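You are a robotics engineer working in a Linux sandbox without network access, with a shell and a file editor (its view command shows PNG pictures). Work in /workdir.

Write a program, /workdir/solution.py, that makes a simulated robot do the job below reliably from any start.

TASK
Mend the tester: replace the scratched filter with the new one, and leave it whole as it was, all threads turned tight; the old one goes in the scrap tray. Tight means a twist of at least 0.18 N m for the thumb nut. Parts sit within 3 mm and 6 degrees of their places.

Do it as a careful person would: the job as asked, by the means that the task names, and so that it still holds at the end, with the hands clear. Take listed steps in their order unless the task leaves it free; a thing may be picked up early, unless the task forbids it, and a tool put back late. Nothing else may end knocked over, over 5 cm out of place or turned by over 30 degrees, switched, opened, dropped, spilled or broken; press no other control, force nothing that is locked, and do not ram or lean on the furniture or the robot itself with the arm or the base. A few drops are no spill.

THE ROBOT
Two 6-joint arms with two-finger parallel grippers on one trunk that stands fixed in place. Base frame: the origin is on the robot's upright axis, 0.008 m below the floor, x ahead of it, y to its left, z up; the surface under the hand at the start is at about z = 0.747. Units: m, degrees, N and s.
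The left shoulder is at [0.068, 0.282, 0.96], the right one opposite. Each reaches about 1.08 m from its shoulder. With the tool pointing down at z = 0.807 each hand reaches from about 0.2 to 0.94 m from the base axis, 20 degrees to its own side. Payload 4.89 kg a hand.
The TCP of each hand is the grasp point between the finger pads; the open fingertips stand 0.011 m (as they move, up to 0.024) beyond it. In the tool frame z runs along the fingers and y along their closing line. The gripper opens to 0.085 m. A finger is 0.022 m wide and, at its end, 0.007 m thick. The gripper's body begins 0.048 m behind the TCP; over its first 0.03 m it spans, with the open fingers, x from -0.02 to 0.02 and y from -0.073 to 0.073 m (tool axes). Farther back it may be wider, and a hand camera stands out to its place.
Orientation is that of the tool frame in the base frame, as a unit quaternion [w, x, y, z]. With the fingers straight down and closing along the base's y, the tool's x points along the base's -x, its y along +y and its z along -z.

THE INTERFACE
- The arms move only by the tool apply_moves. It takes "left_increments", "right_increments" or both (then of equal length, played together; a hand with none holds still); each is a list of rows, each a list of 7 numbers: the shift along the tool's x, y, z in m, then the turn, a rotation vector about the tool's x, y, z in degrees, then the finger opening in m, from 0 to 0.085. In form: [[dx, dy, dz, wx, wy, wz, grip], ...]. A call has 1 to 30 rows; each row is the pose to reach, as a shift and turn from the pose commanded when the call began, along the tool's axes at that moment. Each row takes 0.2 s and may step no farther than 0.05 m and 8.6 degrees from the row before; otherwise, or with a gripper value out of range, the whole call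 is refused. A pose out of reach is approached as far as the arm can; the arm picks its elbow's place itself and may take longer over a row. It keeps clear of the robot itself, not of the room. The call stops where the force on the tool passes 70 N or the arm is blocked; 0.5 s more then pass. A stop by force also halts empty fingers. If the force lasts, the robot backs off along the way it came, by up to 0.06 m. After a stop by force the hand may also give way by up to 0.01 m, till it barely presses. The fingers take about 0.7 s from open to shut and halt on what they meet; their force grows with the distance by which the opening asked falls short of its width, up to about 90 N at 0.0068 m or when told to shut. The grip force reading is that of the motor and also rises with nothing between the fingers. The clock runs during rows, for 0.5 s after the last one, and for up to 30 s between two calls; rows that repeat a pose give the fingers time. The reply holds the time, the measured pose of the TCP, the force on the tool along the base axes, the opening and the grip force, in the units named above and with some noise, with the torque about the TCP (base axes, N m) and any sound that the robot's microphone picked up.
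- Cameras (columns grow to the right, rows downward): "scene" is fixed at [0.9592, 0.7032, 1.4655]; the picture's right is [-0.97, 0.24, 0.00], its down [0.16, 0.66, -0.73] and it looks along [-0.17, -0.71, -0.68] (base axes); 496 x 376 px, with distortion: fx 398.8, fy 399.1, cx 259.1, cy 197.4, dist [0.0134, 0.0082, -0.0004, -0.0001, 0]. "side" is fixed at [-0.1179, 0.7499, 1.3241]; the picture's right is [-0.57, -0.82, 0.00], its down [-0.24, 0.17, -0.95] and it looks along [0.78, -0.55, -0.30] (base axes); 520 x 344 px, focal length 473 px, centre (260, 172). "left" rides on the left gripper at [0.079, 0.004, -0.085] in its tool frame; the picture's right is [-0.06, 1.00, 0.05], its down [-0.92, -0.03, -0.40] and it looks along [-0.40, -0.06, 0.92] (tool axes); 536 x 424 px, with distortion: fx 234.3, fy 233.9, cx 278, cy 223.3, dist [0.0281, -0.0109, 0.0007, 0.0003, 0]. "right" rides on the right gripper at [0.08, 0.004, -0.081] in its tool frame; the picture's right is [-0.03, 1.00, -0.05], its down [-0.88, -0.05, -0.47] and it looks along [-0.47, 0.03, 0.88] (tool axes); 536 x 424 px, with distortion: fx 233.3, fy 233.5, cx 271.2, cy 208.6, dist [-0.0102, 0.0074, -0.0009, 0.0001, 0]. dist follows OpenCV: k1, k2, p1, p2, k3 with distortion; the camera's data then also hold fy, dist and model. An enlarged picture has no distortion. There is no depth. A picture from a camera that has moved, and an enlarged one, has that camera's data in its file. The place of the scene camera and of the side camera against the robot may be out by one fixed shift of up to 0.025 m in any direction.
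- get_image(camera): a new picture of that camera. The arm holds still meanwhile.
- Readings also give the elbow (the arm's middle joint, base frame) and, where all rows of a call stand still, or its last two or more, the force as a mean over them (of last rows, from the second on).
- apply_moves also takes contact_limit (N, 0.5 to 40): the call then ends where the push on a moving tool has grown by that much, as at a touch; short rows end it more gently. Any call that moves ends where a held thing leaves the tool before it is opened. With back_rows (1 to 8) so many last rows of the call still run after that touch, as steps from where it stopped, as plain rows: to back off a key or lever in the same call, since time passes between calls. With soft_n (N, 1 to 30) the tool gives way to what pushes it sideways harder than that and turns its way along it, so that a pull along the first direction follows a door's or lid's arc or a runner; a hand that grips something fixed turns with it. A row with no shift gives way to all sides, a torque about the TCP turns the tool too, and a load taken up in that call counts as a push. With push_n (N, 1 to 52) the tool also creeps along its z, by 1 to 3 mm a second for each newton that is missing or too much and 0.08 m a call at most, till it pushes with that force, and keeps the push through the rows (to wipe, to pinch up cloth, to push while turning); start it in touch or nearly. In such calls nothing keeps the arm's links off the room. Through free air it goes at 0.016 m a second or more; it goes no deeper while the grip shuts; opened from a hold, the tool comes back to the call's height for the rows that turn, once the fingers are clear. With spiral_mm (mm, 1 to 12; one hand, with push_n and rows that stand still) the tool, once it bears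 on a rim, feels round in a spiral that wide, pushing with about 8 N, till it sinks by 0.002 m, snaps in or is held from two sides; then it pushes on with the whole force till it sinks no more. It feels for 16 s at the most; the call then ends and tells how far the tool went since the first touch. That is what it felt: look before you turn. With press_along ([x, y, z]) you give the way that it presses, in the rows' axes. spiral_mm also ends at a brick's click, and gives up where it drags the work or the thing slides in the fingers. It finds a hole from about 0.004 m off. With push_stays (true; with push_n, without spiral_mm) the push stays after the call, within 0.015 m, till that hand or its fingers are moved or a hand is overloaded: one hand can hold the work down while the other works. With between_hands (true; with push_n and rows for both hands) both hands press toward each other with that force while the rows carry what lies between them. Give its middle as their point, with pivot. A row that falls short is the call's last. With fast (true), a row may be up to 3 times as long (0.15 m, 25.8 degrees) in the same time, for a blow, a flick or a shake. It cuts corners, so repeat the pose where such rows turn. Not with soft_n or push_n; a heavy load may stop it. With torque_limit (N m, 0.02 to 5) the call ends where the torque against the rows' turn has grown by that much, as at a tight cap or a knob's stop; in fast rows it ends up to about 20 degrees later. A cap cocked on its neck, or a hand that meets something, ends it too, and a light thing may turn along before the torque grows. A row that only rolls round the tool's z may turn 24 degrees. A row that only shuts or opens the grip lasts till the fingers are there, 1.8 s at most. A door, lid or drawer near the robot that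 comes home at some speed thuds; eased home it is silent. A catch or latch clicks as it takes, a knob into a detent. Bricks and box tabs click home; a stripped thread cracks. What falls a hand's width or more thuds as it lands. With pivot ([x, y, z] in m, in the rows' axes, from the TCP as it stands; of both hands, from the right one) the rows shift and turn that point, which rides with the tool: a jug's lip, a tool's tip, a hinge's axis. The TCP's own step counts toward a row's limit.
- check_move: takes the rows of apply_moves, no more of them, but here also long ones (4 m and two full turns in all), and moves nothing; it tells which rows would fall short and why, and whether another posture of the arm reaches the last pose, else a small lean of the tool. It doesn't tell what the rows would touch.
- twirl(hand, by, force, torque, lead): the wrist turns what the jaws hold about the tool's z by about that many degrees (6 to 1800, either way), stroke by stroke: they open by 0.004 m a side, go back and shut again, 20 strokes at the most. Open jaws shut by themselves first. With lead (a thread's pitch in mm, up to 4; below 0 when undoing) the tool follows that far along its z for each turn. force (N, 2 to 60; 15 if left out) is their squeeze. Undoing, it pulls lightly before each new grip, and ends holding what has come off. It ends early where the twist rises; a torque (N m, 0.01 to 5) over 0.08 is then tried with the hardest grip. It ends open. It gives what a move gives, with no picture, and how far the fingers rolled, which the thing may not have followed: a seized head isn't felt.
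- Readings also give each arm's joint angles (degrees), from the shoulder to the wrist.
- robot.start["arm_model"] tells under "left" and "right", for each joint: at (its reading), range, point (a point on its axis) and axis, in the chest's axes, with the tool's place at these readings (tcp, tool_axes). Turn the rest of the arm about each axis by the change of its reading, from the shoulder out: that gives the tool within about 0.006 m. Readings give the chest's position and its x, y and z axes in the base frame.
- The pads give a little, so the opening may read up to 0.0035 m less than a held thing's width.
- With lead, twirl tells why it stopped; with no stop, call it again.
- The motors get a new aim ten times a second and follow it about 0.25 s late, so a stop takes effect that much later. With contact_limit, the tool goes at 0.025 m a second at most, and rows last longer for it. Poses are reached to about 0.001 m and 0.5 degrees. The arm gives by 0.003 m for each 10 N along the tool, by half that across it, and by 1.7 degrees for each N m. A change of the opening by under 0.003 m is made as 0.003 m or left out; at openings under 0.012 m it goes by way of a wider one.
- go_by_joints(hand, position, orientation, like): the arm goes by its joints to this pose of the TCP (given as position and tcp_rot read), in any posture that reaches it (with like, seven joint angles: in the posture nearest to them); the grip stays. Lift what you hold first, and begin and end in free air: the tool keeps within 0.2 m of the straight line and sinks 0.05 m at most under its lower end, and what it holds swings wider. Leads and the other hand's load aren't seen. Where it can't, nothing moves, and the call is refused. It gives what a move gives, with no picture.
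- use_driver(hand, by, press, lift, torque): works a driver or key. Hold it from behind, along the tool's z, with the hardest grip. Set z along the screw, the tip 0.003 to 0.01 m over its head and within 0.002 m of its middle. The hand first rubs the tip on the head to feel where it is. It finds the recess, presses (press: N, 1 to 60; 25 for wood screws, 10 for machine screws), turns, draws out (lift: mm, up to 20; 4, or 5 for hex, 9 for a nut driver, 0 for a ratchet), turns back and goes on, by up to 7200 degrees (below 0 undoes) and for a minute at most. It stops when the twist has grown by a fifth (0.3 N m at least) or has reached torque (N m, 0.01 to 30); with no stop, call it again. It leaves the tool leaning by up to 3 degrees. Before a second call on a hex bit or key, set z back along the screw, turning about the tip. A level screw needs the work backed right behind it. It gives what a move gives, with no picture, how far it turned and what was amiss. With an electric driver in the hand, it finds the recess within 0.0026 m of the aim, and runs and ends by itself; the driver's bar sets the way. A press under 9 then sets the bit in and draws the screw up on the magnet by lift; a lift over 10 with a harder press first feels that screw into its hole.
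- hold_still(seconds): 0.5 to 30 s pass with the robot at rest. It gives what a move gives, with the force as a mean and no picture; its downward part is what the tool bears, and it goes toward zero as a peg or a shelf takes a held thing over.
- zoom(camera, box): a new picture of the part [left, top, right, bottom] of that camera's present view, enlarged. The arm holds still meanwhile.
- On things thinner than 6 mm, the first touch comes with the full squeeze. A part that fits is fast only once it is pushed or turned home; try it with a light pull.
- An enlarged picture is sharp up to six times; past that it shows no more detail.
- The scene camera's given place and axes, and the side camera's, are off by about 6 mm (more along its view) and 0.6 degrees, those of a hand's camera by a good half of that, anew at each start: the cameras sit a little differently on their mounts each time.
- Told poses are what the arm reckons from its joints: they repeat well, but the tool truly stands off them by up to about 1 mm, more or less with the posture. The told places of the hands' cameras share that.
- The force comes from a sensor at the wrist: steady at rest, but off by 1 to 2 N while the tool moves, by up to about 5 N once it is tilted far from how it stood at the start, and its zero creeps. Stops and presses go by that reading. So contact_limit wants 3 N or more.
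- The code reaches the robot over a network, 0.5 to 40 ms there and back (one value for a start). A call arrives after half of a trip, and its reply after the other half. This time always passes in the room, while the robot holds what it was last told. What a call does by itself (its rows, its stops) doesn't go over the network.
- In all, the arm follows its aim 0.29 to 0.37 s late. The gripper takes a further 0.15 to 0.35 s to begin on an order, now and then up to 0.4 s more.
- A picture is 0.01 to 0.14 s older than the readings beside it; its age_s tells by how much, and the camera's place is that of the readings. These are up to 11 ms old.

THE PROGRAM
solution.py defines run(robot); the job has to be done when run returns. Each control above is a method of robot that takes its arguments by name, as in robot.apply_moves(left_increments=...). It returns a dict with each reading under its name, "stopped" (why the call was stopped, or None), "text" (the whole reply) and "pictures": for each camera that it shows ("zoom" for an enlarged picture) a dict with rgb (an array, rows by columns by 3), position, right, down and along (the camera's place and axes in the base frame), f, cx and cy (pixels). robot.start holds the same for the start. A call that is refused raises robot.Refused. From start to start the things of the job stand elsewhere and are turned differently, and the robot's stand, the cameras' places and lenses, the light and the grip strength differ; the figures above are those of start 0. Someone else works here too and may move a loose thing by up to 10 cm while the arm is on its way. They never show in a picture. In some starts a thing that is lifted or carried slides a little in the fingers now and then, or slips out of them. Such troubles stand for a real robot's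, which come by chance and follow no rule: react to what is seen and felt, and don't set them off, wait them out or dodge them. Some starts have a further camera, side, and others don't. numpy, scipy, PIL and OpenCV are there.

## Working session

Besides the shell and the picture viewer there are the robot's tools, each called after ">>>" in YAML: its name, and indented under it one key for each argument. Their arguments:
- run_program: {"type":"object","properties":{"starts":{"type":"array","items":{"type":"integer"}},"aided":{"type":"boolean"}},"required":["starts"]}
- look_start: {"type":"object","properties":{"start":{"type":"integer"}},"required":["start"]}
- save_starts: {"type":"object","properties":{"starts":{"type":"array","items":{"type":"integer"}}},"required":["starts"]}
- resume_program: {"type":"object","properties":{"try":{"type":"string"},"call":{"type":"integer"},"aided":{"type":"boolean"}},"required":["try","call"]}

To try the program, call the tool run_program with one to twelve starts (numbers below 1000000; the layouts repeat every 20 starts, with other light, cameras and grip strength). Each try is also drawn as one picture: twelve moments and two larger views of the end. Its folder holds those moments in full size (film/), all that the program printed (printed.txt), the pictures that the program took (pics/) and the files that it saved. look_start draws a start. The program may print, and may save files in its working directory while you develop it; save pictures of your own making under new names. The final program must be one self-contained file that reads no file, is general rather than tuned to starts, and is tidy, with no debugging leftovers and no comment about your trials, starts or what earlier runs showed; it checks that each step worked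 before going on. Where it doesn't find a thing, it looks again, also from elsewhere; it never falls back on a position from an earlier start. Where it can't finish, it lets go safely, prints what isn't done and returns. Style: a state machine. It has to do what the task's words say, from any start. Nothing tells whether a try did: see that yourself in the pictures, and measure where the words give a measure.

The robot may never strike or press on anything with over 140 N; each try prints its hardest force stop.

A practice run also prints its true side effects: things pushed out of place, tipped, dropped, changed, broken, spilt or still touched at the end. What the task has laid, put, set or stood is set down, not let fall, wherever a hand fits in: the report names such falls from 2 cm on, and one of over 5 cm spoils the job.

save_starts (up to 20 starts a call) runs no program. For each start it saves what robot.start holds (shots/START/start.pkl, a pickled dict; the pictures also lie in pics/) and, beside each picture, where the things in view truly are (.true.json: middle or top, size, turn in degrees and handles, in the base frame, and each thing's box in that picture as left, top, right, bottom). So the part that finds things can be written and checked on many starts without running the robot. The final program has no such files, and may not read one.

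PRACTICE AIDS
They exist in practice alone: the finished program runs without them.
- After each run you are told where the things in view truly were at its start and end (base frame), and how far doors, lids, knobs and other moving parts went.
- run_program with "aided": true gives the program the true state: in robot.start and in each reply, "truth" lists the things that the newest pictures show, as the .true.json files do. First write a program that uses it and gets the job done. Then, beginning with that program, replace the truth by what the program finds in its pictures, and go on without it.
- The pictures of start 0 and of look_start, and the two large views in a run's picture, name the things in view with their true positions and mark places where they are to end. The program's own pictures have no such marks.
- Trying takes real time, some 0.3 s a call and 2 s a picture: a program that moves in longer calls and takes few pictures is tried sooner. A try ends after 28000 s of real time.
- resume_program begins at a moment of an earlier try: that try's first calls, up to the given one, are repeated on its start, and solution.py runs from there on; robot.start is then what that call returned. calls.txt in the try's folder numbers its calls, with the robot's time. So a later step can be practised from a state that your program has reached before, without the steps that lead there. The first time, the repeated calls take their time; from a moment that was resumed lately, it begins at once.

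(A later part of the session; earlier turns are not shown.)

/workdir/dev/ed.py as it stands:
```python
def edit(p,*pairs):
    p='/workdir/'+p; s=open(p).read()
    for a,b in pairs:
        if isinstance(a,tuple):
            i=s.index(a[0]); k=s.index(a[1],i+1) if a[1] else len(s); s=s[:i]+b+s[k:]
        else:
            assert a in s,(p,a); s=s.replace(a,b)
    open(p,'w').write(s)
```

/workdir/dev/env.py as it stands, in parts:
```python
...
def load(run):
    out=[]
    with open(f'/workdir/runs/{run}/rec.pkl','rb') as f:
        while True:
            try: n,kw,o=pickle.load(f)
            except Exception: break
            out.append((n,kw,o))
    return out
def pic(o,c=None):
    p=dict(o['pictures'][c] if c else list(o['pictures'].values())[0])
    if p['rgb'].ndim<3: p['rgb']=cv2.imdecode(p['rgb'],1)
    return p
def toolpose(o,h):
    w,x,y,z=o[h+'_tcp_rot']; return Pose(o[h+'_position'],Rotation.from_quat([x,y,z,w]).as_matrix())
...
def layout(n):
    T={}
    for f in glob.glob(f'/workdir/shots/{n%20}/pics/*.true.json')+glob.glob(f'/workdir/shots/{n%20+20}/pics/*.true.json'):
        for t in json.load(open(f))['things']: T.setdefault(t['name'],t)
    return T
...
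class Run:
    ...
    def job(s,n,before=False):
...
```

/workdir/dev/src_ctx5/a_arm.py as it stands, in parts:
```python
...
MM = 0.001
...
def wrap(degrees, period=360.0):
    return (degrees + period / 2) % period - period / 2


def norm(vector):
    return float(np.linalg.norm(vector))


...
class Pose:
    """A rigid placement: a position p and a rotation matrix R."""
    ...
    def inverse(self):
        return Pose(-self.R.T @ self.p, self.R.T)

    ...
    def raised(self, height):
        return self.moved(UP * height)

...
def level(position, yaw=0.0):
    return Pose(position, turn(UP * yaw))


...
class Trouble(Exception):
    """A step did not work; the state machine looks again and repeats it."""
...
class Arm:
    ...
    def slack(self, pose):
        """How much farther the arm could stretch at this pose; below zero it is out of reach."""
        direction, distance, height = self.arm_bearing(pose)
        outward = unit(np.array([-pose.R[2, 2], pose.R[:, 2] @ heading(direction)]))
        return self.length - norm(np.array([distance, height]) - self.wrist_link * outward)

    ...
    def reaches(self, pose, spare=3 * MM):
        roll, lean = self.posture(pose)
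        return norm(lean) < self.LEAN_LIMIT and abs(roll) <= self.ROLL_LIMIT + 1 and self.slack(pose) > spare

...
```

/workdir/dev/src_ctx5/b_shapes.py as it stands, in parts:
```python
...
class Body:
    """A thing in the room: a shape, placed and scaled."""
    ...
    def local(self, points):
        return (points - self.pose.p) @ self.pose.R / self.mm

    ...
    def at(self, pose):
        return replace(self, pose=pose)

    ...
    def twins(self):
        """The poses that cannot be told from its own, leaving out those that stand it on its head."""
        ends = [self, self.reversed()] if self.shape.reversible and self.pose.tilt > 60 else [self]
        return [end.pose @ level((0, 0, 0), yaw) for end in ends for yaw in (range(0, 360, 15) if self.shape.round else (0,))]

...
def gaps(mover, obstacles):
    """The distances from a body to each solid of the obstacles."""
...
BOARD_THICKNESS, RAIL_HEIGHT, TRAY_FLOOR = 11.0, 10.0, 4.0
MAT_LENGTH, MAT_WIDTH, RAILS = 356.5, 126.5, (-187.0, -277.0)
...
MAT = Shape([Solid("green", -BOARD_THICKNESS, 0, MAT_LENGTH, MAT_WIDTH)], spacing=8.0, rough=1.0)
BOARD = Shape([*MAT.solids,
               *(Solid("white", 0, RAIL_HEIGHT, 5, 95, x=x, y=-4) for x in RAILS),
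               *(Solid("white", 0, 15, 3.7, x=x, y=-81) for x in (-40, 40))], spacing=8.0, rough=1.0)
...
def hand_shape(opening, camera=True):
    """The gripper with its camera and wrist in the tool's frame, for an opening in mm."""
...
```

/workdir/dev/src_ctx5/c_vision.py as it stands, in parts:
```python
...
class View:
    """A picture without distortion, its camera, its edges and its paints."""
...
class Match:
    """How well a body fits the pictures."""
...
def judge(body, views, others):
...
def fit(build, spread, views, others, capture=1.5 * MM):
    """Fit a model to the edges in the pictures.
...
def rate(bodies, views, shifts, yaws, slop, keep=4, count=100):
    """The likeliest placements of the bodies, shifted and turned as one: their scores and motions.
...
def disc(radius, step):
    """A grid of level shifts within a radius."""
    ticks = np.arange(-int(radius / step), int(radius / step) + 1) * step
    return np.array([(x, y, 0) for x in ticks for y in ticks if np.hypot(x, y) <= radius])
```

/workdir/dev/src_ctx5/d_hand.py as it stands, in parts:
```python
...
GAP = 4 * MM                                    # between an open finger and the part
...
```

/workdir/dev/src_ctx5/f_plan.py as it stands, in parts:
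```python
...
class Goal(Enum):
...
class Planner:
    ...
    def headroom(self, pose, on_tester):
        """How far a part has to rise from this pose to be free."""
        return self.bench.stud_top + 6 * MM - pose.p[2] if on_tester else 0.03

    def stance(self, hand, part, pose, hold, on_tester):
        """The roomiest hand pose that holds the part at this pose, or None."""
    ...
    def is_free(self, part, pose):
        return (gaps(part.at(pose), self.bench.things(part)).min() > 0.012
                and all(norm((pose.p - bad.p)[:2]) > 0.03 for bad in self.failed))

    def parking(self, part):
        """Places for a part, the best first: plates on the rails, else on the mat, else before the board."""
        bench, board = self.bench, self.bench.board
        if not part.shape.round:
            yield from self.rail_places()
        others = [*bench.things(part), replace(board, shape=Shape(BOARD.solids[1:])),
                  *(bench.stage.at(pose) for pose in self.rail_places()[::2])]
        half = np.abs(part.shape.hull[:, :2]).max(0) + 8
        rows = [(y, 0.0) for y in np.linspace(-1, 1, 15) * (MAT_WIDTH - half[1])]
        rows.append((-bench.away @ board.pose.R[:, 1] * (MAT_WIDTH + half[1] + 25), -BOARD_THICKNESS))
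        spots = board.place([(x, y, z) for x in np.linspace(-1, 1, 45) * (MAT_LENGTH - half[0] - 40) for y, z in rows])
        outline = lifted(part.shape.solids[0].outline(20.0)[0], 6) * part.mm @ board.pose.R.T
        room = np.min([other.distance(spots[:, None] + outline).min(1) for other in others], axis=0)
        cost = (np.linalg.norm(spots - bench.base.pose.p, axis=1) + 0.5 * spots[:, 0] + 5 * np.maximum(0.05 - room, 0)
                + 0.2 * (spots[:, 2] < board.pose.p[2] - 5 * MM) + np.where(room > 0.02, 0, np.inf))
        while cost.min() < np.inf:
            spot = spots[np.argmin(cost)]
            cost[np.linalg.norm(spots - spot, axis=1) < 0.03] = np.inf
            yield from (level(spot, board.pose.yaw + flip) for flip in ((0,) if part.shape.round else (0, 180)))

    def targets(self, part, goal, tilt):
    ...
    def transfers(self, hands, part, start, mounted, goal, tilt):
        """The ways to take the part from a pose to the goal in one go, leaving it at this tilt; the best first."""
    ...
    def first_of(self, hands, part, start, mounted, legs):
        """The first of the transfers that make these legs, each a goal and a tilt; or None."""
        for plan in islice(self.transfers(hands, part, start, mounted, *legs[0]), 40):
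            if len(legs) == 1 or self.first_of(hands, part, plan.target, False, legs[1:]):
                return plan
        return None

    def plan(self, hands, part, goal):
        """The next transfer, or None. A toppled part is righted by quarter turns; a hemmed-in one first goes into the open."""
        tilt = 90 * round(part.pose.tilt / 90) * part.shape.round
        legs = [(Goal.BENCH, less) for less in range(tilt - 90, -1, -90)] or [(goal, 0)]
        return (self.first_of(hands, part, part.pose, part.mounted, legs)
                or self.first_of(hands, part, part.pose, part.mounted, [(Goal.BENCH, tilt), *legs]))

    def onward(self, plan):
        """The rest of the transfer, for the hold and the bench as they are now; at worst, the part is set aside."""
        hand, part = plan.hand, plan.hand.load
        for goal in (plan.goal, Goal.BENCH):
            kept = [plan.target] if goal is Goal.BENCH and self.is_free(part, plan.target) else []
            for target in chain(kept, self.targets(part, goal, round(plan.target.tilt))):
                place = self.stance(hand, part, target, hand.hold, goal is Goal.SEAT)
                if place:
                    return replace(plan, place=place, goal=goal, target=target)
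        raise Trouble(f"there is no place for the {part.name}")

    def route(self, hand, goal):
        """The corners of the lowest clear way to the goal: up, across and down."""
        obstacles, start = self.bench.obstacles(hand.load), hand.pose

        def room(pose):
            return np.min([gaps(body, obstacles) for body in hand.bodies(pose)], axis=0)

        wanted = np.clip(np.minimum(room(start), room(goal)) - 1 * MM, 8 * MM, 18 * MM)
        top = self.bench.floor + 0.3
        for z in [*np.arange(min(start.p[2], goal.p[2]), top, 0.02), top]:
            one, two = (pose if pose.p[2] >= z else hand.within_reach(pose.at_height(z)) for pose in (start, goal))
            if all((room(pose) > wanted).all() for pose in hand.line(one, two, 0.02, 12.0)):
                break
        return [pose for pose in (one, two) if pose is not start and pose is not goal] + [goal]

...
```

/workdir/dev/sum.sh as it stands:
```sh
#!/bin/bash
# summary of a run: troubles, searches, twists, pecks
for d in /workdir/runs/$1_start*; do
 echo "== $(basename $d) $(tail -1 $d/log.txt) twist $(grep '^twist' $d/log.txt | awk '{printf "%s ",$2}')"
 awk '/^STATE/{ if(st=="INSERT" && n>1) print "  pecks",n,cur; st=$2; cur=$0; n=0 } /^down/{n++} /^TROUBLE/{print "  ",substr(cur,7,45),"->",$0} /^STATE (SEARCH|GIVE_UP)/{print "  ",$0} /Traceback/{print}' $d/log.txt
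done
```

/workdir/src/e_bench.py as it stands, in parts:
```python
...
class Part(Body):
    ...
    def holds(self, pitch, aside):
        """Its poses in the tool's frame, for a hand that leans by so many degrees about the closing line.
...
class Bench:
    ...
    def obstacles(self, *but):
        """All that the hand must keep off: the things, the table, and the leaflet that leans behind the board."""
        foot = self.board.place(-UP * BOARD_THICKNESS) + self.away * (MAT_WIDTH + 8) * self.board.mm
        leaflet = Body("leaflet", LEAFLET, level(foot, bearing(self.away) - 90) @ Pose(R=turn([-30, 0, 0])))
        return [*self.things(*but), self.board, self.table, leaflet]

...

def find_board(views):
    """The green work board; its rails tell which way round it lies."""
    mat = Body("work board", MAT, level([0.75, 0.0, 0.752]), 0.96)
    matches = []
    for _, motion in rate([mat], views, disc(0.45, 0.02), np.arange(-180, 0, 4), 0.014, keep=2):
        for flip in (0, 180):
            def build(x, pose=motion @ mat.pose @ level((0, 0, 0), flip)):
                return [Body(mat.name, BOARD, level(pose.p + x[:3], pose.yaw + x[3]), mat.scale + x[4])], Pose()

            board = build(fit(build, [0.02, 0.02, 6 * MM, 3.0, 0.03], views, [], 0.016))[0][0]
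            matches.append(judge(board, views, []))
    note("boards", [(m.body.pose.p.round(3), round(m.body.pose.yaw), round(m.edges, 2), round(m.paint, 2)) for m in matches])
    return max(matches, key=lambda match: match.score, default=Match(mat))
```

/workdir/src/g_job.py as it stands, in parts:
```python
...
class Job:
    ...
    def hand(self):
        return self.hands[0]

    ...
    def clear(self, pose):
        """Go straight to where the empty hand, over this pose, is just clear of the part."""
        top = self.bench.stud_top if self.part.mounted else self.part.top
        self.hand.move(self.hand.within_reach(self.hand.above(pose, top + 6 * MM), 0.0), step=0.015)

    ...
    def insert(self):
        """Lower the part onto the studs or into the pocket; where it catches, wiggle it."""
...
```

```bash
cd /workdir && bash dev/sum.sh 020 | cut -c1-170 | uniq | head -90; cat > /tmp/t2.py <<'EOF'
exec(open('/workdir/dev/env.py').read())
r=Run('020_start21'); s=[s for s in r.S if s[1]=='APPROACH'][-6:][:1]; r.S=s; j=r.job(s[0][0]); b=j.bench; P=j.planner; p=j.part
print(p.name,p.mounted,b.tray.pose.p,b.tray.pose.yaw,b.lost,P.failed,b.floor,b.base.scale)
obs=b.obstacles(p); names=[(o.name,i) for o in obs for i,s in enumerate(o.shape.solids)]
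for what,pose in (('seat',p.pose),('tray',P.targets(p,Goal.TRAY,0)[0])):
  for pitch in (0,9,-9,18,-18,27,-27):
    for hold in p.holds(pitch,0):
      out=[]
      for h in j.hands:
        best=None; sl=-1
        for twin in p.at(pose).twins():
            tool=twin@hold.inverse(); sl=max(sl,h.slack(tool))
            if h.reaches(tool) and h.reaches(tool.raised(P.headroom(pose,what=='seat')),spare=0):
                g=gaps(Body('hand',hand_shape(round((p.width+2*GAP)/MM)),tool),obs)
                if best is None or g.min()>best[0]: best=(g.min(),names[g.argmin()])
        out.append((h.side,round(sl*1e3),best and (round(float(best[0])*1e3,1),)+best[1:]))
      print(what,pitch,out)
EOF
python /tmp/t2.py
```

```text
== 020_start21 real time 876 cpu 40 twist 
   STATE SEARCH spacer tube @168
   SET_DOWN spacer tube @199 err [-0.  -0.6 -1.6 -> TROUBLE FORCED set_down
   STATE SEARCH spacer tube @208
   APPROACH scratched filter @290 -> TROUBLE no hand can get at the scratched filter
   STATE SEARCH scratched filter @293
   APPROACH scratched filter @302 -> TROUBLE no hand can get at the scratched filter
   STATE SEARCH scratched filter @304
   APPROACH scratched filter @312 -> TROUBLE no hand can get at the scratched filter
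   STATE SEARCH scratched filter @314
   APPROACH scratched filter @322 -> TROUBLE no hand can get at the scratched filter
   STATE SEARCH scratched filter @324
   APPROACH scratched filter @332 -> TROUBLE no hand can get at the scratched filter
   STATE SEARCH scratched filter @334
   APPROACH scratched filter @342 -> TROUBLE no hand can get at the scratched filter
   STATE GIVE_UP scratched filter @342
== 020_start22 real time 972 cpu 65 twist 
   SET_DOWN thumb nut @68 err [ 0.5  0.5 -1.1] t -> TROUBLE FORCED set_down
   STATE SEARCH thumb nut @77
   SET_DOWN thumb nut @161 err [ 0.1  0.6 -1.2]  -> TROUBLE FORCED set_down
   STATE SEARCH thumb nut @170
   SET_DOWN eyepiece bridge @222 err [ 0.4  0.7  -> TROUBLE FORCED set_down
   STATE SEARCH eyepiece bridge @230
   STATE SEARCH spacer tube @270
   SET_DOWN stage plate @349 err [ 0.6  0.8 -1.5 -> TROUBLE FORCED set_down
   RECOVER stage plate @349 err [ 0.6  0.8 -1.5] -> TROUBLE there is no place for the stage plate
   RECOVER stage plate @352 err [   0.6   -0.2 - -> TROUBLE there is no place for the stage plate
   RECOVER stage plate @354 err [ 0.3 -0.2 -1.3] -> TROUBLE there is no place for the stage plate
   RECOVER stage plate @356 err [ 0.3 -0.2 -1.3] -> TROUBLE there is no place for the stage plate
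   RECOVER stage plate @358 err [ 0.3 -0.2 -1.3] -> TROUBLE there is no place for the stage plate
   RECOVER stage plate @360 err [ 0.3 -0.2 -1.3] -> TROUBLE there is no place for the stage plate
   RECOVER stage plate @362 err [ 0.3 -0.2 -1.3] -> TROUBLE there is no place for the stage plate
   RECOVER stage plate @364 err [ 0.3 -0.2 -1.3] -> TROUBLE there is no place for the stage plate
   RECOVER stage plate @366 err [ 0.3 -0.2 -1.3] -> TROUBLE there is no place for the stage plate
   RECOVER stage plate @368 err [ 0.3 -0.2 -1.3] -> TROUBLE there is no place for the stage plate
   RECOVER stage plate @370 err [ 0.3 -0.2 -1.3] -> TROUBLE there is no place for the stage plate
   RECOVER stage plate @372 err [ 0.3 -0.2 -1.3] -> TROUBLE there is no place for the stage plate
   RECOVER stage plate @374 err [ 0.3 -0.2 -1.3] -> TROUBLE there is no place for the stage plate
   RECOVER stage plate @376 err [ 0.3 -0.2 -1.3] -> TROUBLE there is no place for the stage plate
   RECOVER stage plate @378 err [ 0.3 -0.2 -1.3] -> TROUBLE there is no place for the stage plate
   STATE GIVE_UP stage plate @380
== 020_start23 real time 1049 cpu 55 twist 
   SET_DOWN thumb nut @135 err [-1.  -0.8 -0.2]  -> TROUBLE FORCED set_down
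   STATE SEARCH thumb nut @144
   SET_DOWN spacer tube @222 err [-1.4 -1.7 -0.2 -> TROUBLE FORCED set_down
   STATE SEARCH spacer tube @231
   SET_DOWN spacer tube @283 err [-0.7 -0.2 -0.6 -> TROUBLE FORCED set_down
   STATE SEARCH spacer tube @292
   SET_DOWN stage plate @344 err [-0.5 -1.3 -0.6 -> TROUBLE FORCED set_down
   RECOVER stage plate @344 err [-0.5 -1.3 -0.6] -> TROUBLE there is no place for the stage plate
   RECOVER stage plate @347 err [  -0.6   -1.3 - -> TROUBLE there is no place for the stage plate
   RECOVER stage plate @349 err [-0.4 -1.  -0.9] -> TROUBLE there is no place for the stage plate
   RECOVER stage plate @351 err [-0.4 -1.  -0.9] -> TROUBLE there is no place for the stage plate
   RECOVER stage plate @353 err [-0.5 -1.  -0.9] -> TROUBLE there is no place for the stage plate
   RECOVER stage plate @355 err [-0.4 -1.  -0.9] -> TROUBLE there is no place for the stage plate
   RECOVER stage plate @357 err [-0.4 -1.  -0.9] -> TROUBLE there is no place for the stage plate
   RECOVER stage plate @359 err [-0.4 -1.  -0.9] -> TROUBLE there is no place for the stage plate
   RECOVER stage plate @361 err [-0.4 -1.  -0.9] -> TROUBLE there is no place for the stage plate
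   RECOVER stage plate @363 err [-0.4 -1.  -0.9] -> TROUBLE there is no place for the stage plate
   RECOVER stage plate @365 err [-0.4 -1.  -0.9] -> TROUBLE there is no place for the stage plate
   RECOVER stage plate @367 err [-0.4 -1.  -0.9] -> TROUBLE there is no place for the stage plate
   RECOVER stage plate @369 err [-0.4 -1.  -0.9] -> TROUBLE there is no place for the stage plate
   RECOVER stage plate @371 err [-0.4 -1.  -0.9] -> TROUBLE there is no place for the stage plate
   RECOVER stage plate @373 err [-0.4 -1.  -0.9] -> TROUBLE there is no place for the stage plate
   STATE GIVE_UP stage plate @375
== 020_start8 real time 1838 cpu 54 twist 0.32 0.27 
   INSERT stage plate @312 err [ 0.1  0.3 -0.3]  -> TROUBLE FORCED insert
   STATE SEARCH stage plate @326
   STATE SEARCH eyepiece bridge @432
   STATE SEARCH thumb nut @557
scratched filter True [ 1.0044 -0.1492  0.7457] -121.38709407134205 [] [] 0.7457340026265837 0.925384504829038
seat 0 [('left', 73, (2.3, ('tester base', 0))), ('right', -3, None)]
seat 0 [('left', 73, (4.5, ('tester base', 0))), ('right', -4, None)]
seat 9 [('left', 109, (2.3, ('tester base', 0))), ('right', 32, (2.3, ('tester base', 0)))]
seat 9 [('left', 109, (4.5, ('tester base', 0))), ('right', 32, (4.5, ('tester base', 0)))]
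seat -9 [('left', 109, (2.3, ('tester base', 0))), ('right', 32, (2.3, ('tester base', 0)))]
seat -9 [('left', 109, (4.5, ('tester base', 0))), ('right', 32, (4.5, ('tester base', 0)))]
seat 18 [('left', 148, (2.3, ('tester base', 0))), ('right', 71, (2.3, ('tester base', 0)))]
seat 18 [('left', 148, (4.5, ('tester base', 0))), ('right', 71, (4.5, ('tester base', 0)))]
seat -18 [('left', 148, (2.3, ('tester base', 0))), ('right', 71, (2.3, ('tester base', 0)))]
seat -18 [('left', 148, (4.5, ('tester base', 0))), ('right', 71, (4.5, ('tester base', 0)))]
seat 27 [('left', 183, (-4.6, ('tester base', 3))), ('right', 106, (-6.3, ('tester base', 4)))]
seat 27 [('left', 183, (-3.6, ('tester base', 3))), ('right', 106, (-5.3, ('tester base', 4)))]
seat -27 [('left', 183, (-4.6, ('tester base', 3))), ('right', 106, (-5.3, ('tester base', 3)))]
seat -27 [('left', 183, (-3.6, ('tester base', 3))), ('right', 106, (-5.3, ('tester base', 4)))]
tray 0 [('left', -179, None), ('right', -58, None)]
tray 0 [('left', -179, None), ('right', -58, None)]
tray 9 [('left', -144, None), ('right', -23, None)]
tray 9 [('left', -144, None), ('right', -23, None)]
tray -9 [('left', -144, None), ('right', -23, None)]
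tray -9 [('left', -144, None), ('right', -23, None)]
tray 18 [('left', -106, None), ('right', 15, (2.0, ('scrap tray', 4)))]
tray 18 [('left', -106, None), ('right', 15, (2.5, ('scrap tray', 4)))]
tray -18 [('left', -106, None), ('right', 15, (5.7, ('scrap tray', 0)))]
tray -18 [('left', -106, None), ('right', 15, (6.6, ('scrap tray', 4)))]
tray 27 [('left', -73, None), ('right', 49, (3.4, ('scrap tray', 4)))]
tray 27 [('left', -73, None), ('right', 49, (4.7, ('scrap tray', 3)))]
tray -27 [('left', -73, None), ('right', 49, (5.6, ('scrap tray', 0)))]
tray -27 [('left', -73, None), ('right', 49, (7.8, ('scrap tray', 0)))]
```

View /workdir/runs/020_start21/film.png

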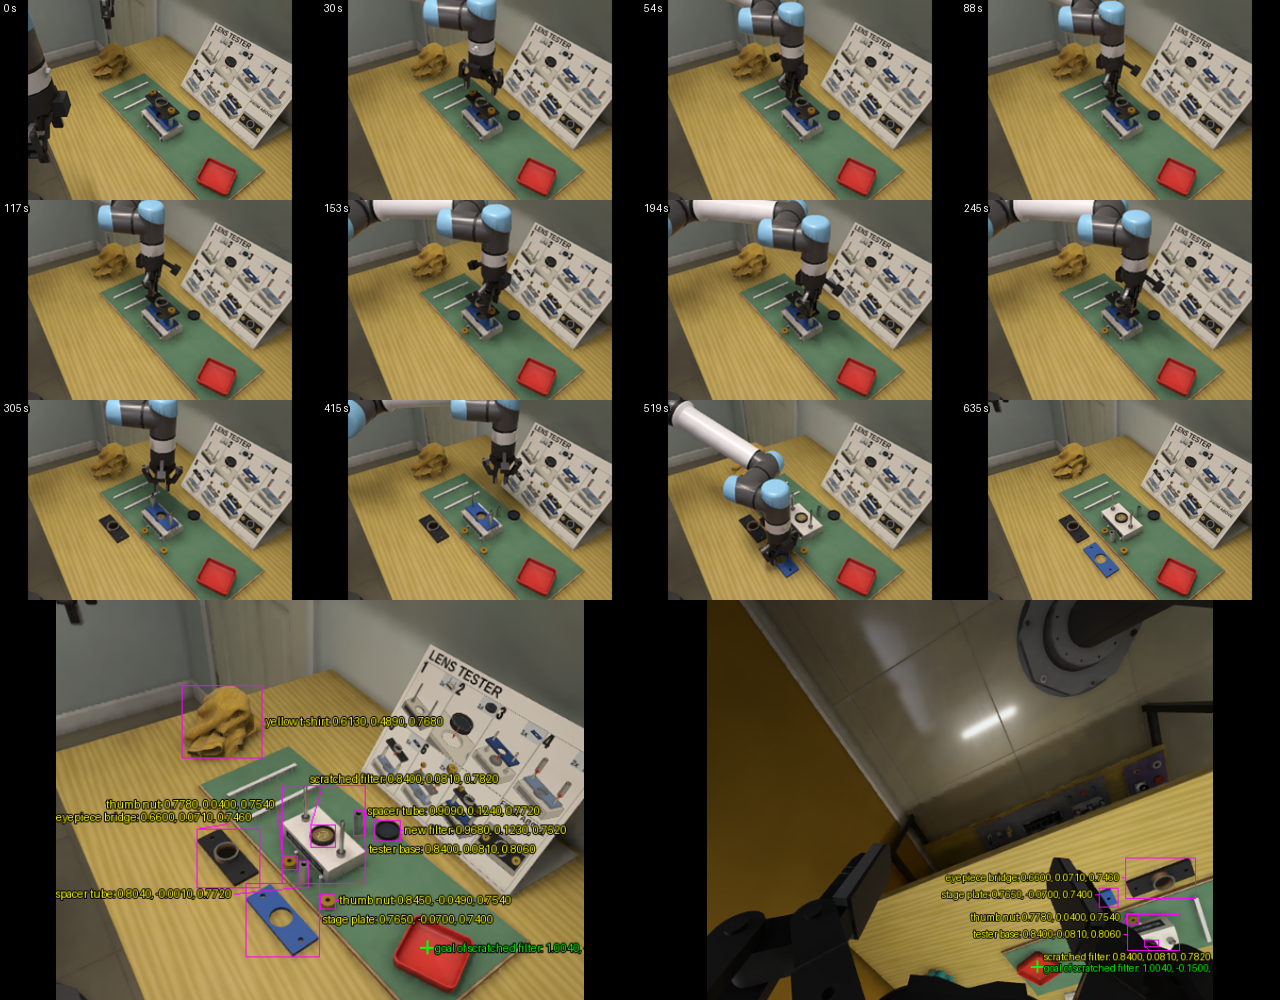

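```bash
cd /workdir && grep -E "^(boards|seek_tester|calibrated|touch|plan|seek )" runs/020_start21/log.txt | cut -c1-260; cat > /tmp/t2.py <<'EOF'
exec(open('/workdir/dev/env.py').read())
r=Run('020_start21'); s=[s for s in r.S if s[1]=='APPROACH'][-6:][:1]; r.S=s; j=r.job(s[0][0]); b=j.bench; P=j.planner; p=j.part
print('board',b.board.pose.p,b.board.pose.yaw,b.board.scale,b.away)
T=list(P.targets(p,Goal.BENCH,0)); print(len(T)); print([b.board.local(t.p).round().tolist() for t in T[:45]])
for i,pl in enumerate(islice(P.transfers(j.hands,p,p.pose,True,Goal.BENCH,0),12)):
    print(i,pl.hand.side,pl.target.p, bool(P.first_of(j.hands,p,pl.target,False,[(Goal.TRAY,0)])))
print(p.pose.tilt)
EOF
python /tmp/t2.py
```

```text
boards [(array([0.916, 0.01 , 0.75 ]), -54, 0.52, 0.64), (array([ 0.952, -0.014,  0.746]), 126, 0.48, 0.44), (array([ 0.971, -0.074,  0.755]), -55, 0.28, 0.39), (array([ 0.959, -0.05 ,  0.751]), 126, 0.47, 0.38)]
boards [(array([0.917, 0.01 , 0.751]), -54, 0.51, 0.61), (array([ 0.953, -0.013,  0.751]), 126, 0.4, 0.47), (array([0.856, 0.121, 0.747]), -54, 0.45, 0.46), (array([0.854, 0.112, 0.743]), 126, 0.38, 0.42)]
seek_tester [(0.64, array([0.837, 0.079, 0.752])), (0.64, array([0.837, 0.079, 0.752])), (0.2, array([0.844, 0.079, 0.76 ])), (0.1, array([0.996, 0.065, 0.752]))]
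calibrated left [ 1.8  0.4 -2.8] [-0.15  0.04 -0.08] 0.80928155110957 0.925384504829038
touch [-0.     -0.     -0.0037]
seek scrap tray [ 1.004 -0.149  0.746] 0.62 0.91 1.0
seek scrap tray [ 1.004 -0.149  0.746] 0.63 0.91 1.0
seek scrap tray [ 1.004 -0.149  0.746] 0.62 0.9 1.0
seek scrap tray [ 1.004 -0.149  0.746] 0.63 0.9 1.0
seek scrap tray [ 1.004 -0.149  0.746] 0.62 0.9 1.0
seek scrap tray [ 1.005 -0.149  0.746] 0.62 0.91 1.0
seek new filter [0.965 0.124 0.746] 0.64 0.99 0.88
seek new filter [0.863 0.122 0.746] 0.0 0.0 0.0
seek new filter [0.894 0.058 0.746] 0.56 1.0 0.05
seek new filter [0.866 0.169 0.746] 0.19 0.87 0.52
seek new filter [1.202 0.032 0.746] 0.23 0.8 0.89
seek new filter [1.2   0.11  0.746] 0.46 0.67 0.7
plan left BENCH [ 0.      0.     27.7989] (-29.90073677299918, array([0., 0., 0.])) (54.946841068418706, array([0., 0., 0.])) [0.7771 0.0401 0.7457]
plan left BENCH [ 0.      0.     27.7989] (-24.947751211874845, array([0., 0., 0.])) (-30.961280443850825, array([0., 0., 0.])) [ 0.8436 -0.0497  0.7457]
plan left BENCH [ 0.      0.     22.2191] (-41.80573345506457, array([0., 0., 0.])) (-34.364119373102056, array([0., 0., 0.])) [0.6595 0.0706 0.7356]
plan left BENCH [ 0.     0.    43.873] (-14.201755303536487, array([0., 0., 0.])) (42.08484624410073, array([0., 0., 0.])) [ 0.8028 -0.0015  0.7457]
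seek_tester [(0.71, array([0.839, 0.081, 0.746])), (0.71, array([0.839, 0.081, 0.746])), (0.7, array([0.839, 0.081, 0.746])), (0.15, array([0.84 , 0.081, 0.746]))]
plan left BENCH [ 0.     0.    43.873] (-14.199247214214097, array([0., 0., 0.])) (42.08484624410073, array([0., 0., 0.])) [ 0.8028 -0.0015  0.7457]
plan left BENCH [-6.5    0.    43.873] (51.18157790513368, array([0., 0., 0.])) (47.52772381966449, array([0., 0., 0.])) [0.9082 0.1236 0.7457]
plan left BENCH [ 0.     0.    43.873] (-9.16044568396569, array([0., 0., 0.])) (42.08484624410073, array([0., 0., 0.])) [ 0.8028 -0.0015  0.7457]
plan left BENCH [ 0.      0.     22.2191] (-41.61974261421892, array([0., 0., 0.])) (-27.54654085784901, array([0., 0., 0.])) [ 0.7647 -0.0714  0.7356]
board [0.9217 0.0082 0.7457] -53.47417538776855 0.925384504829038 [0.8036 0.5952 0.    ]
24
[[39.0, -0.0, 0.0], [39.0, 53.0, 0.0], [39.0, 93.0, 0.0], [77.0, 66.0, 0.0], [-0.0, 66.0, 0.0], [13.0, -26.0, 0.0], [64.0, 26.0, 0.0], [64.0, -26.0, 0.0], [13.0, 26.0, 0.0], [103.0, 92.0, 0.0], [103.0, -93.0, 0.0], [141.0, 93.0, 0.0], [90.0, -53.0, 0.0], [116.0, 53.0, 0.0], [128.0, -186.0, -11.0], [180.0, 92.0, 0.0], [167.0, -186.0, -11.0], [282.0, 92.0, 0.0], [205.0, -186.0, -11.0], [218.0, 93.0, 0.0], [283.0, 53.0, 0.0], [244.0, -186.0, -11.0], [282.0, 13.0, 0.0], [283.0, -186.0, -11.0]]
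0.0
```

```bash
cd /workdir && cat > dev/t_board.py <<'EOF'
exec(open('/workdir/dev/env.py').read())
def note(*a): NOTES.append(a)
NOTES=[]
CACHE='/workdir/dev/boards.pkl'
C=pickle.load(open(CACHE,'rb')) if os.path.exists(CACHE) else {}
for d in sorted(glob.glob('/workdir/runs/0*_start*')):
    name=os.path.basename(d); n=int(name.split('start')[1])
    if n in C or int(name[:3])<9 or not os.path.exists(d+'/rec.pkl'): continue
    with open(d+'/rec.pkl','rb') as f:
        try: L=[pickle.load(f) for _ in range(5)]
        except EOFError: continue
    if L[0][2].get('clock')!=0 or [l[0] for l in L[1:]]!=['apply_moves','get_image']*2: continue
    C[n]=L
pickle.dump(C,open(CACHE,'wb'))
def views_of(L):
    R=dict(L[0][2]); first=[View(pic(R,h),None,[Body('hand',hand_shape(85,False),toolpose(R,h),skin=-2)]) for h in('left','right')]; second=[]
    for c,kw,o in L[1:]:
        R.update(o)
        if c=='get_image': h=kw['camera']; second.append(View(pic(o),None,[Body('hand',hand_shape(85,False),toolpose(R,h),skin=-2)]))
    return first,second
def truth_of(n,L):
    for l in L:
        for t in l[2].get('truth') or []:
            if t['name']=='work board': return t
    return layout(n).get('work board')
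if __name__=='__main__':
  for n,L in sorted(C.items()):
    if sys.argv[1:] and str(n) not in sys.argv: continue
    t=truth_of(n,L); out=[]; t0=time.time()
    for vs in views_of(L):
        NOTES.clear(); m=find_board(vs); b=m.body
        e=b.local(np.array(t['centre']))[:2].round() if t else None
        rivals=[x[2] for x in NOTES[-1][1] if norm(x[0]-b.pose.p)>0.02 or abs(wrap(x[1]-b.pose.yaw))>20]
        out.append(f'{e} yaw {wrap(b.pose.yaw-t["yaw"]) if t else 0:.0f} e{m.edges:.2f} p{m.paint:.2f} rival {max(rivals,default=0):.2f}')
    print(n,*out,f'{time.time()-t0:.0f}s',sep=' | ',flush=True)
EOF
timeout 570 python dev/t_board.py
```

```text
0 | [-1.  0.] yaw -0 e0.82 p0.72 rival 0.53 | [ 0. -0.] yaw -1 e0.82 p0.68 rival 0.60 | 4s
1 | [7. 9.] yaw 0 e0.71 p0.79 rival 0.53 | [2. 8.] yaw 0 e0.73 p0.71 rival 0.57 | 4s
2 | [2. 6.] yaw 0 e0.82 p0.81 rival 0.61 | [93.  3.] yaw 0 e0.57 p0.71 rival 0.49 | 4s
3 | [1. 5.] yaw -1 e0.78 p0.75 rival 0.53 | [-0.  6.] yaw -1 e0.78 p0.75 rival 0.52 | 4s
4 | [-0.  2.] yaw -1 e0.69 p0.78 rival 0.48 | [-0.  3.] yaw -0 e0.67 p0.79 rival 0.51 | 4s
5 | [-0. -7.] yaw 0 e0.69 p0.81 rival 0.50 | [ 1. -4.] yaw -0 e0.75 p0.77 rival 0.54 | 4s
6 | [-2.  4.] yaw -0 e0.80 p0.75 rival 0.50 | [-87.  -1.] yaw -1 e0.54 p0.59 rival 0.52 | 4s
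7 | [-1. -6.] yaw -1 e0.74 p0.78 rival 0.46 | [-98.  -6.] yaw -1 e0.37 p0.57 rival 0.39 | 3s
8 | [-1.  4.] yaw 0 e0.56 p0.76 rival 0.42 | [-2. -4.] yaw 0 e0.63 p0.75 rival 0.46 | 4s
9 | [0. 0.] yaw -1 e0.86 p0.76 rival 0.61 | [3. 1.] yaw -1 e0.89 p0.78 rival 0.49 | 4s
10 | [-6.  2.] yaw -1 e0.80 p0.85 rival 0.46 | [-4.  2.] yaw -0 e0.72 p0.81 rival 0.49 | 4s
11 | [-3. -2.] yaw 0 e0.80 p0.70 rival 0.57 | [-3. -2.] yaw 0 e0.80 p0.70 rival 0.55 | 4s
12 | [ 0. -4.] yaw -1 e0.73 p0.75 rival 0.52 | [71.  6.] yaw 180 e0.53 p0.51 rival 0.49 | 4s
13 | [1. 4.] yaw -0 e0.71 p0.74 rival 0.55 | [2. 4.] yaw -0 e0.70 p0.72 rival 0.55 | 4s
14 | [1. 1.] yaw -1 e0.69 p0.81 rival 0.51 | [0. 1.] yaw -1 e0.66 p0.80 rival 0.44 | 4s
15 | [-0.  3.] yaw -1 e0.71 p0.80 rival 0.52 | [1. 4.] yaw -0 e0.63 p0.70 rival 0.48 | 4s
16 | [-0. -2.] yaw -0 e0.76 p0.77 rival 0.53 | [-1. -1.] yaw -0 e0.76 p0.73 rival 0.51 | 4s
17 | [-4. -5.] yaw 0 e0.74 p0.69 rival 0.52 | [1. 1.] yaw 0 e0.76 p0.72 rival 0.54 | 4s
18 | [-2. -2.] yaw -0 e0.69 p0.73 rival 0.49 | [-1. -2.] yaw -0 e0.81 p0.72 rival 0.55 | 4s
19 | [-0.  4.] yaw -0 e0.82 p0.88 rival 0.56 | [1. 2.] yaw -0 e0.80 p0.81 rival 0.50 | 4s
20 | [ 0. -8.] yaw -0 e0.86 p0.76 rival 0.57 | [3. 2.] yaw -0 e0.80 p0.72 rival 0.52 | 4s
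21 | [-88.   5.] yaw 0 e0.52 p0.64 rival 0.48 | [-89.   4.] yaw 0 e0.51 p0.61 rival 0.45 | 4s
22 | [-0.  6.] yaw 1 e0.71 p0.75 rival 0.54 | [-1.  4.] yaw 1 e0.73 p0.79 rival 0.50 | 4s
23 | [-1.  1.] yaw -1 e0.89 p0.77 rival 0.52 | [0. 0.] yaw -1 e0.81 p0.73 rival 0.49 | 4s
24 | [ 2. -0.] yaw -0 e0.70 p0.82 rival 0.48 | [-0. -0.] yaw 0 e0.70 p0.79 rival 0.52 | 4s
25 | [-100.   -9.] yaw -1 e0.58 p0.72 rival 0.54 | [-7. -4.] yaw -0 e0.72 p0.68 rival 0.44 | 4s
30 | [-4. -2.] yaw -1 e0.89 p0.81 rival 0.55 | [-3. -1.] yaw -0 e0.76 p0.78 rival 0.53 | 4s
32 | [-2. -4.] yaw -1 e0.68 p0.73 rival 0.49 | [-2. -3.] yaw -1 e0.74 p0.73 rival 0.48 | 4s
36 | [-1.  1.] yaw -0 e0.85 p0.73 rival 0.53 | [-2.  1.] yaw -0 e0.73 p0.76 rival 0.49 | 4s
37 | [0. 4.] yaw 0 e0.70 p0.68 rival 0.53 | [0. 3.] yaw 0 e0.65 p0.69 rival 0.42 | 4s
38 | [169.   2.] yaw 178 e0.51 p0.56 rival 0.49 | [ 1. -3.] yaw 0 e0.72 p0.71 rival 0.55 | 4s
```

```bash
cd /workdir && cat > /tmp/e2.py <<'EOF'
import sys; sys.path.insert(0,'/workdir/dev')
from ed import edit
edit('src/e_bench.py',
(("def find_board(views):",None),'''def find_board(views):
    """The green work board: first its long sides, then, by its ends and rails, where along them and which way round it lies."""
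    def fitted(body):
        def build(x):
            return [replace(body, pose=level(body.pose.p + x[:3], body.pose.yaw + x[3]), scale=body.scale + x[4])], Pose()

        return judge(build(fit(build, [0.02, 0.02, 6 * MM, 3.0, 0.03], views, [], 0.016))[0][0], views, [])

    mat = Body("work board", MAT, level([0.75, 0.0, 0.752]), 0.96)
    matches = []
    for _, motion in rate([mat], views, disc(0.45, 0.02), np.arange(-180, 0, 4), 0.014, keep=2):
        board = replace(fitted(mat.at(motion @ mat.pose)).body, shape=BOARD)
        slides = np.outer(np.arange(-0.3, 0.3, 0.008), board.pose.R[:, 0])
        matches += [fitted(board.at(slide @ board.pose)) for _, slide in rate([board], views, slides, [0, 180], 0.008, count=400)]
    note("boards", [(m.body.pose.p.round(3), round(m.body.pose.yaw), round(m.edges, 2), round(m.paint, 2)) for m in matches])
    return max(matches, key=lambda match: match.score, default=Match(mat))
'''))
EOF
python /tmp/e2.py; sed -i 's/    return first,second$/    return first,second,first+second/' dev/t_board.py; (timeout 570 python dev/t_board.py 0 1 2 3 4 5 6 7 8 9 10 11 12 13 14 > /tmp/b1.txt & timeout 570 python dev/t_board.py 15 16 17 18 19 20 21 22 23 24 25 30 32 36 37 38 > /tmp/b2.txt; wait; cat /tmp/b1.txt /tmp/b2.txt)
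```

```text
0 | [-1.  0.] yaw -0 e0.82 p0.72 rival 0.51 | [ 0. -0.] yaw -1 e0.83 p0.68 rival 0.60 | [-0.  0.] yaw -0 e0.81 p0.70 rival 0.53 | 8s
1 | [ 7. 10.] yaw 0 e0.73 p0.79 rival 0.60 | [2. 8.] yaw 0 e0.74 p0.71 rival 0.61 | [1. 3.] yaw 0 e0.66 p0.67 rival 0.53 | 8s
2 | [2. 6.] yaw 0 e0.82 p0.81 rival 0.53 | [3. 3.] yaw 0 e0.86 p0.88 rival 0.56 | [3. 4.] yaw 0 e0.84 p0.85 rival 0.54 | 8s
3 | [1. 5.] yaw -1 e0.78 p0.75 rival 0.57 | [-0.  6.] yaw -1 e0.78 p0.75 rival 0.59 | [0. 5.] yaw -1 e0.76 p0.75 rival 0.51 | 7s
4 | [-0.  2.] yaw -1 e0.68 p0.78 rival 0.52 | [-0.  3.] yaw -0 e0.67 p0.79 rival 0.51 | [-0.  2.] yaw -0 e0.66 p0.79 rival 0.50 | 8s
5 | [ 0. -7.] yaw 0 e0.71 p0.81 rival 0.55 | [-0. -4.] yaw -0 e0.69 p0.77 rival 0.54 | [ 2. -3.] yaw -0 e0.69 p0.73 rival 0.51 | 8s
6 | [-1.  9.] yaw -1 e0.75 p0.76 rival 0.55 | [-2.  2.] yaw -1 e0.74 p0.73 rival 0.54 | [-3.  3.] yaw -0 e0.74 p0.73 rival 0.54 | 8s
7 | [-1. -6.] yaw -1 e0.74 p0.78 rival 0.47 | [-0.  2.] yaw -1 e0.70 p0.75 rival 0.42 | [-0.  2.] yaw -1 e0.67 p0.75 rival 0.44 | 7s
8 | [-1.  5.] yaw 0 e0.56 p0.76 rival 0.50 | [-2. -4.] yaw 0 e0.62 p0.75 rival 0.49 | [-1. -4.] yaw 0 e0.61 p0.76 rival 0.45 | 8s
9 | [0. 0.] yaw -1 e0.88 p0.76 rival 0.66 | [3. 1.] yaw -1 e0.90 p0.78 rival 0.62 | [2. 1.] yaw -1 e0.84 p0.77 rival 0.58 | 8s
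10 | [-6.  2.] yaw -1 e0.81 p0.86 rival 0.61 | [-4.  2.] yaw -0 e0.72 p0.81 rival 0.53 | [-5.  2.] yaw -0 e0.74 p0.82 rival 0.49 | 8s
11 | [-3. -2.] yaw 0 e0.80 p0.71 rival 0.58 | [-3. -1.] yaw 0 e0.80 p0.70 rival 0.57 | [-3. -2.] yaw 0 e0.82 p0.71 rival 0.56 | 8s
12 | [ 0. -4.] yaw -1 e0.75 p0.75 rival 0.48 | [ 1. -6.] yaw -1 e0.84 p0.71 rival 0.57 | [ 1. -5.] yaw -1 e0.79 p0.72 rival 0.51 | 8s
13 | [-3.  1.] yaw -0 e0.72 p0.76 rival 0.57 | [3. 5.] yaw -0 e0.71 p0.71 rival 0.55 | [3. 5.] yaw -0 e0.70 p0.72 rival 0.56 | 7s
14 | [1. 1.] yaw -1 e0.69 p0.81 rival 0.50 | [0. 1.] yaw -1 e0.66 p0.80 rival 0.42 | [1. 1.] yaw -1 e0.65 p0.81 rival 0.46 | 7s
15 | [-0.  3.] yaw -1 e0.72 p0.80 rival 0.50 | [1. 4.] yaw -0 e0.63 p0.70 rival 0.50 | [-0.  2.] yaw -1 e0.69 p0.78 rival 0.50 | 8s
16 | [-0. -2.] yaw -0 e0.76 p0.77 rival 0.55 | [-1. -1.] yaw -0 e0.76 p0.73 rival 0.57 | [-1. -1.] yaw -0 e0.75 p0.74 rival 0.57 | 8s
17 | [-4. -5.] yaw 0 e0.73 p0.69 rival 0.53 | [1. 1.] yaw 0 e0.74 p0.72 rival 0.58 | [ 1. -2.] yaw 0 e0.67 p0.68 rival 0.56 | 7s
18 | [-2. -2.] yaw -0 e0.69 p0.73 rival 0.52 | [-1. -2.] yaw -0 e0.81 p0.72 rival 0.57 | [-1. -2.] yaw -0 e0.74 p0.73 rival 0.52 | 7s
19 | [-0.  4.] yaw -0 e0.82 p0.88 rival 0.55 | [1. 2.] yaw -0 e0.80 p0.81 rival 0.54 | [0. 3.] yaw -0 e0.80 p0.84 rival 0.53 | 7s
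20 | [1. 5.] yaw -1 e0.87 p0.76 rival 0.60 | [3. 2.] yaw -0 e0.80 p0.72 rival 0.56 | [2. 2.] yaw -0 e0.80 p0.74 rival 0.58 | 8s
21 | [2. 5.] yaw 0 e0.76 p0.78 rival 0.56 | [-0.  4.] yaw 0 e0.78 p0.73 rival 0.51 | [0. 4.] yaw 0 e0.74 p0.76 rival 0.53 | 8s
22 | [-0.  6.] yaw 1 e0.70 p0.75 rival 0.55 | [-1.  4.] yaw 1 e0.73 p0.80 rival 0.50 | [-1.  4.] yaw 1 e0.72 p0.77 rival 0.49 | 7s
23 | [-1.  1.] yaw -1 e0.89 p0.77 rival 0.68 | [0. 0.] yaw -1 e0.81 p0.73 rival 0.60 | [-0.  1.] yaw -1 e0.84 p0.75 rival 0.61 | 8s
24 | [ 2. -0.] yaw -0 e0.70 p0.82 rival 0.49 | [0. 0.] yaw 0 e0.70 p0.79 rival 0.52 | [ 1. -0.] yaw -0 e0.70 p0.80 rival 0.49 | 7s
25 | [-8. -1.] yaw -0 e0.76 p0.82 rival 0.59 | [-7. -4.] yaw -0 e0.71 p0.68 rival 0.49 | [-4. -4.] yaw -0 e0.62 p0.71 rival 0.48 | 7s
30 | [-4. -3.] yaw -1 e0.89 p0.81 rival 0.55 | [-3. -1.] yaw -0 e0.76 p0.78 rival 0.55 | [-3. -1.] yaw -0 e0.81 p0.79 rival 0.54 | 8s
32 | [-2. -4.] yaw -1 e0.68 p0.73 rival 0.51 | [-2. -3.] yaw -1 e0.74 p0.73 rival 0.52 | [-2. -3.] yaw -1 e0.68 p0.72 rival 0.50 | 8s
36 | [-1.  1.] yaw -0 e0.85 p0.73 rival 0.60 | [-2.  1.] yaw -0 e0.73 p0.76 rival 0.55 | [-1.  1.] yaw -0 e0.82 p0.75 rival 0.53 | 8s
37 | [0. 4.] yaw 0 e0.70 p0.68 rival 0.50 | [1. 5.] yaw 0 e0.61 p0.68 rival 0.47 | [0. 3.] yaw 0 e0.68 p0.68 rival 0.51 | 8s
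38 | [-1. -2.] yaw -0 e0.67 p0.68 rival 0.57 | [ 1. -3.] yaw 0 e0.73 p0.71 rival 0.49 | [ 0. -3.] yaw 0 e0.69 p0.69 rival 0.50 | 8s
```

```bash
cd /workdir && cat > /tmp/e3.py <<'EOF'
import sys; sys.path.insert(0,'/workdir/dev')
from ed import edit
edit('src/f_plan.py',
("""        rows.append((-bench.away @ board.pose.R[:, 1] * (MAT_WIDTH + half[1] + 25), -BOARD_THICKNESS))
""","""        rows += [(-bench.away @ board.pose.R[:, 1] * (MAT_WIDTH + half[1] + out), -BOARD_THICKNESS) for out in (25, 60, 95)]
"""),
(("    def onward(self, plan):","    def route("),'''    def onward(self, plan):
        """The rest of the transfer, for the hold and the bench as they are now.

        At worst the part is set aside, if need be with the fingertips meeting the ground just before it does.
        """
        hand, part = plan.hand, plan.hand.load
        for goal, short in ((plan.goal, 0.0), (Goal.BENCH, 0.0), (Goal.BENCH, 7 * MM)):
            kept = [plan.target] if goal is Goal.BENCH and self.is_free(part, plan.target) else []
            for target in chain(kept, self.targets(part, goal, round(plan.target.tilt))):
                place = self.stance(hand, part, target.raised(short), hand.hold, goal is Goal.SEAT)
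                if place:
                    return replace(plan, place=place.raised(-short), goal=goal, target=target)
        raise Trouble(f"there is no place for the {part.name}")

'''))
EOF
python /tmp/e3.py; cat dev/t_plan.py; python - <<'EOF'
import cv2,glob,numpy as np
ims=[cv2.resize(cv2.imread(f'/workdir/shots/{n}/pics/000_scene.png'),(320,240)) for n in range(20)]
cv2.imwrite('/workdir/dev/a.png',np.vstack([np.hstack(ims[i*5:i*5+5]) for i in range(4)]))
EOF
```

```text
exec(open('/workdir/dev/env.py').read())
def note(*a): pass
class R: start=pickle.load(open('/workdir/shots/0/start.pkl','rb'))
for name in sys.argv[1:]:
    r=Run(name); r.S=[s for s in r.S if s[1]=='CHOOSE'][:1]; old=r.job(r.S[0][0]); ob=old.bench
    b=Bench(ob.board); b.set_tester(ob.base.pose,ob.base.scale); b.tray.pose=ob.tray.pose; b.new.pose=ob.new.pose; b.lost=[]
    if ob.lost: continue
    P=Planner(b); hands=old.hands; out=[]; t0=time.time()
    steps=[*((p,Goal.BENCH) for p in b.stack),(b.old,Goal.TRAY),*((p,Goal.SEAT) for p in [b.new,*reversed(b.stack)])]
    while steps and len(out)<25:
        p,g=steps[0]; pl=P.plan(hands,p,g)
        if pl.hand is not hands[0]: hands.reverse()
        tip=pl.hold.inverse()([0,0,fingertip(p.width)])[2]/p.mm
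        out.append(f'{p.name.split()[-1][:3]}:{pl.hand.side[0]}{norm(pl.hand.posture(pl.pick)[1]):.0f}/{tip:.0f}'+('' if pl.goal is g else '*'))
        p.pose=pl.target; p.mounted=pl.goal is Goal.SEAT
        if pl.goal is g: steps.pop(0)
    print(name,*out,round(time.time()-t0))
```

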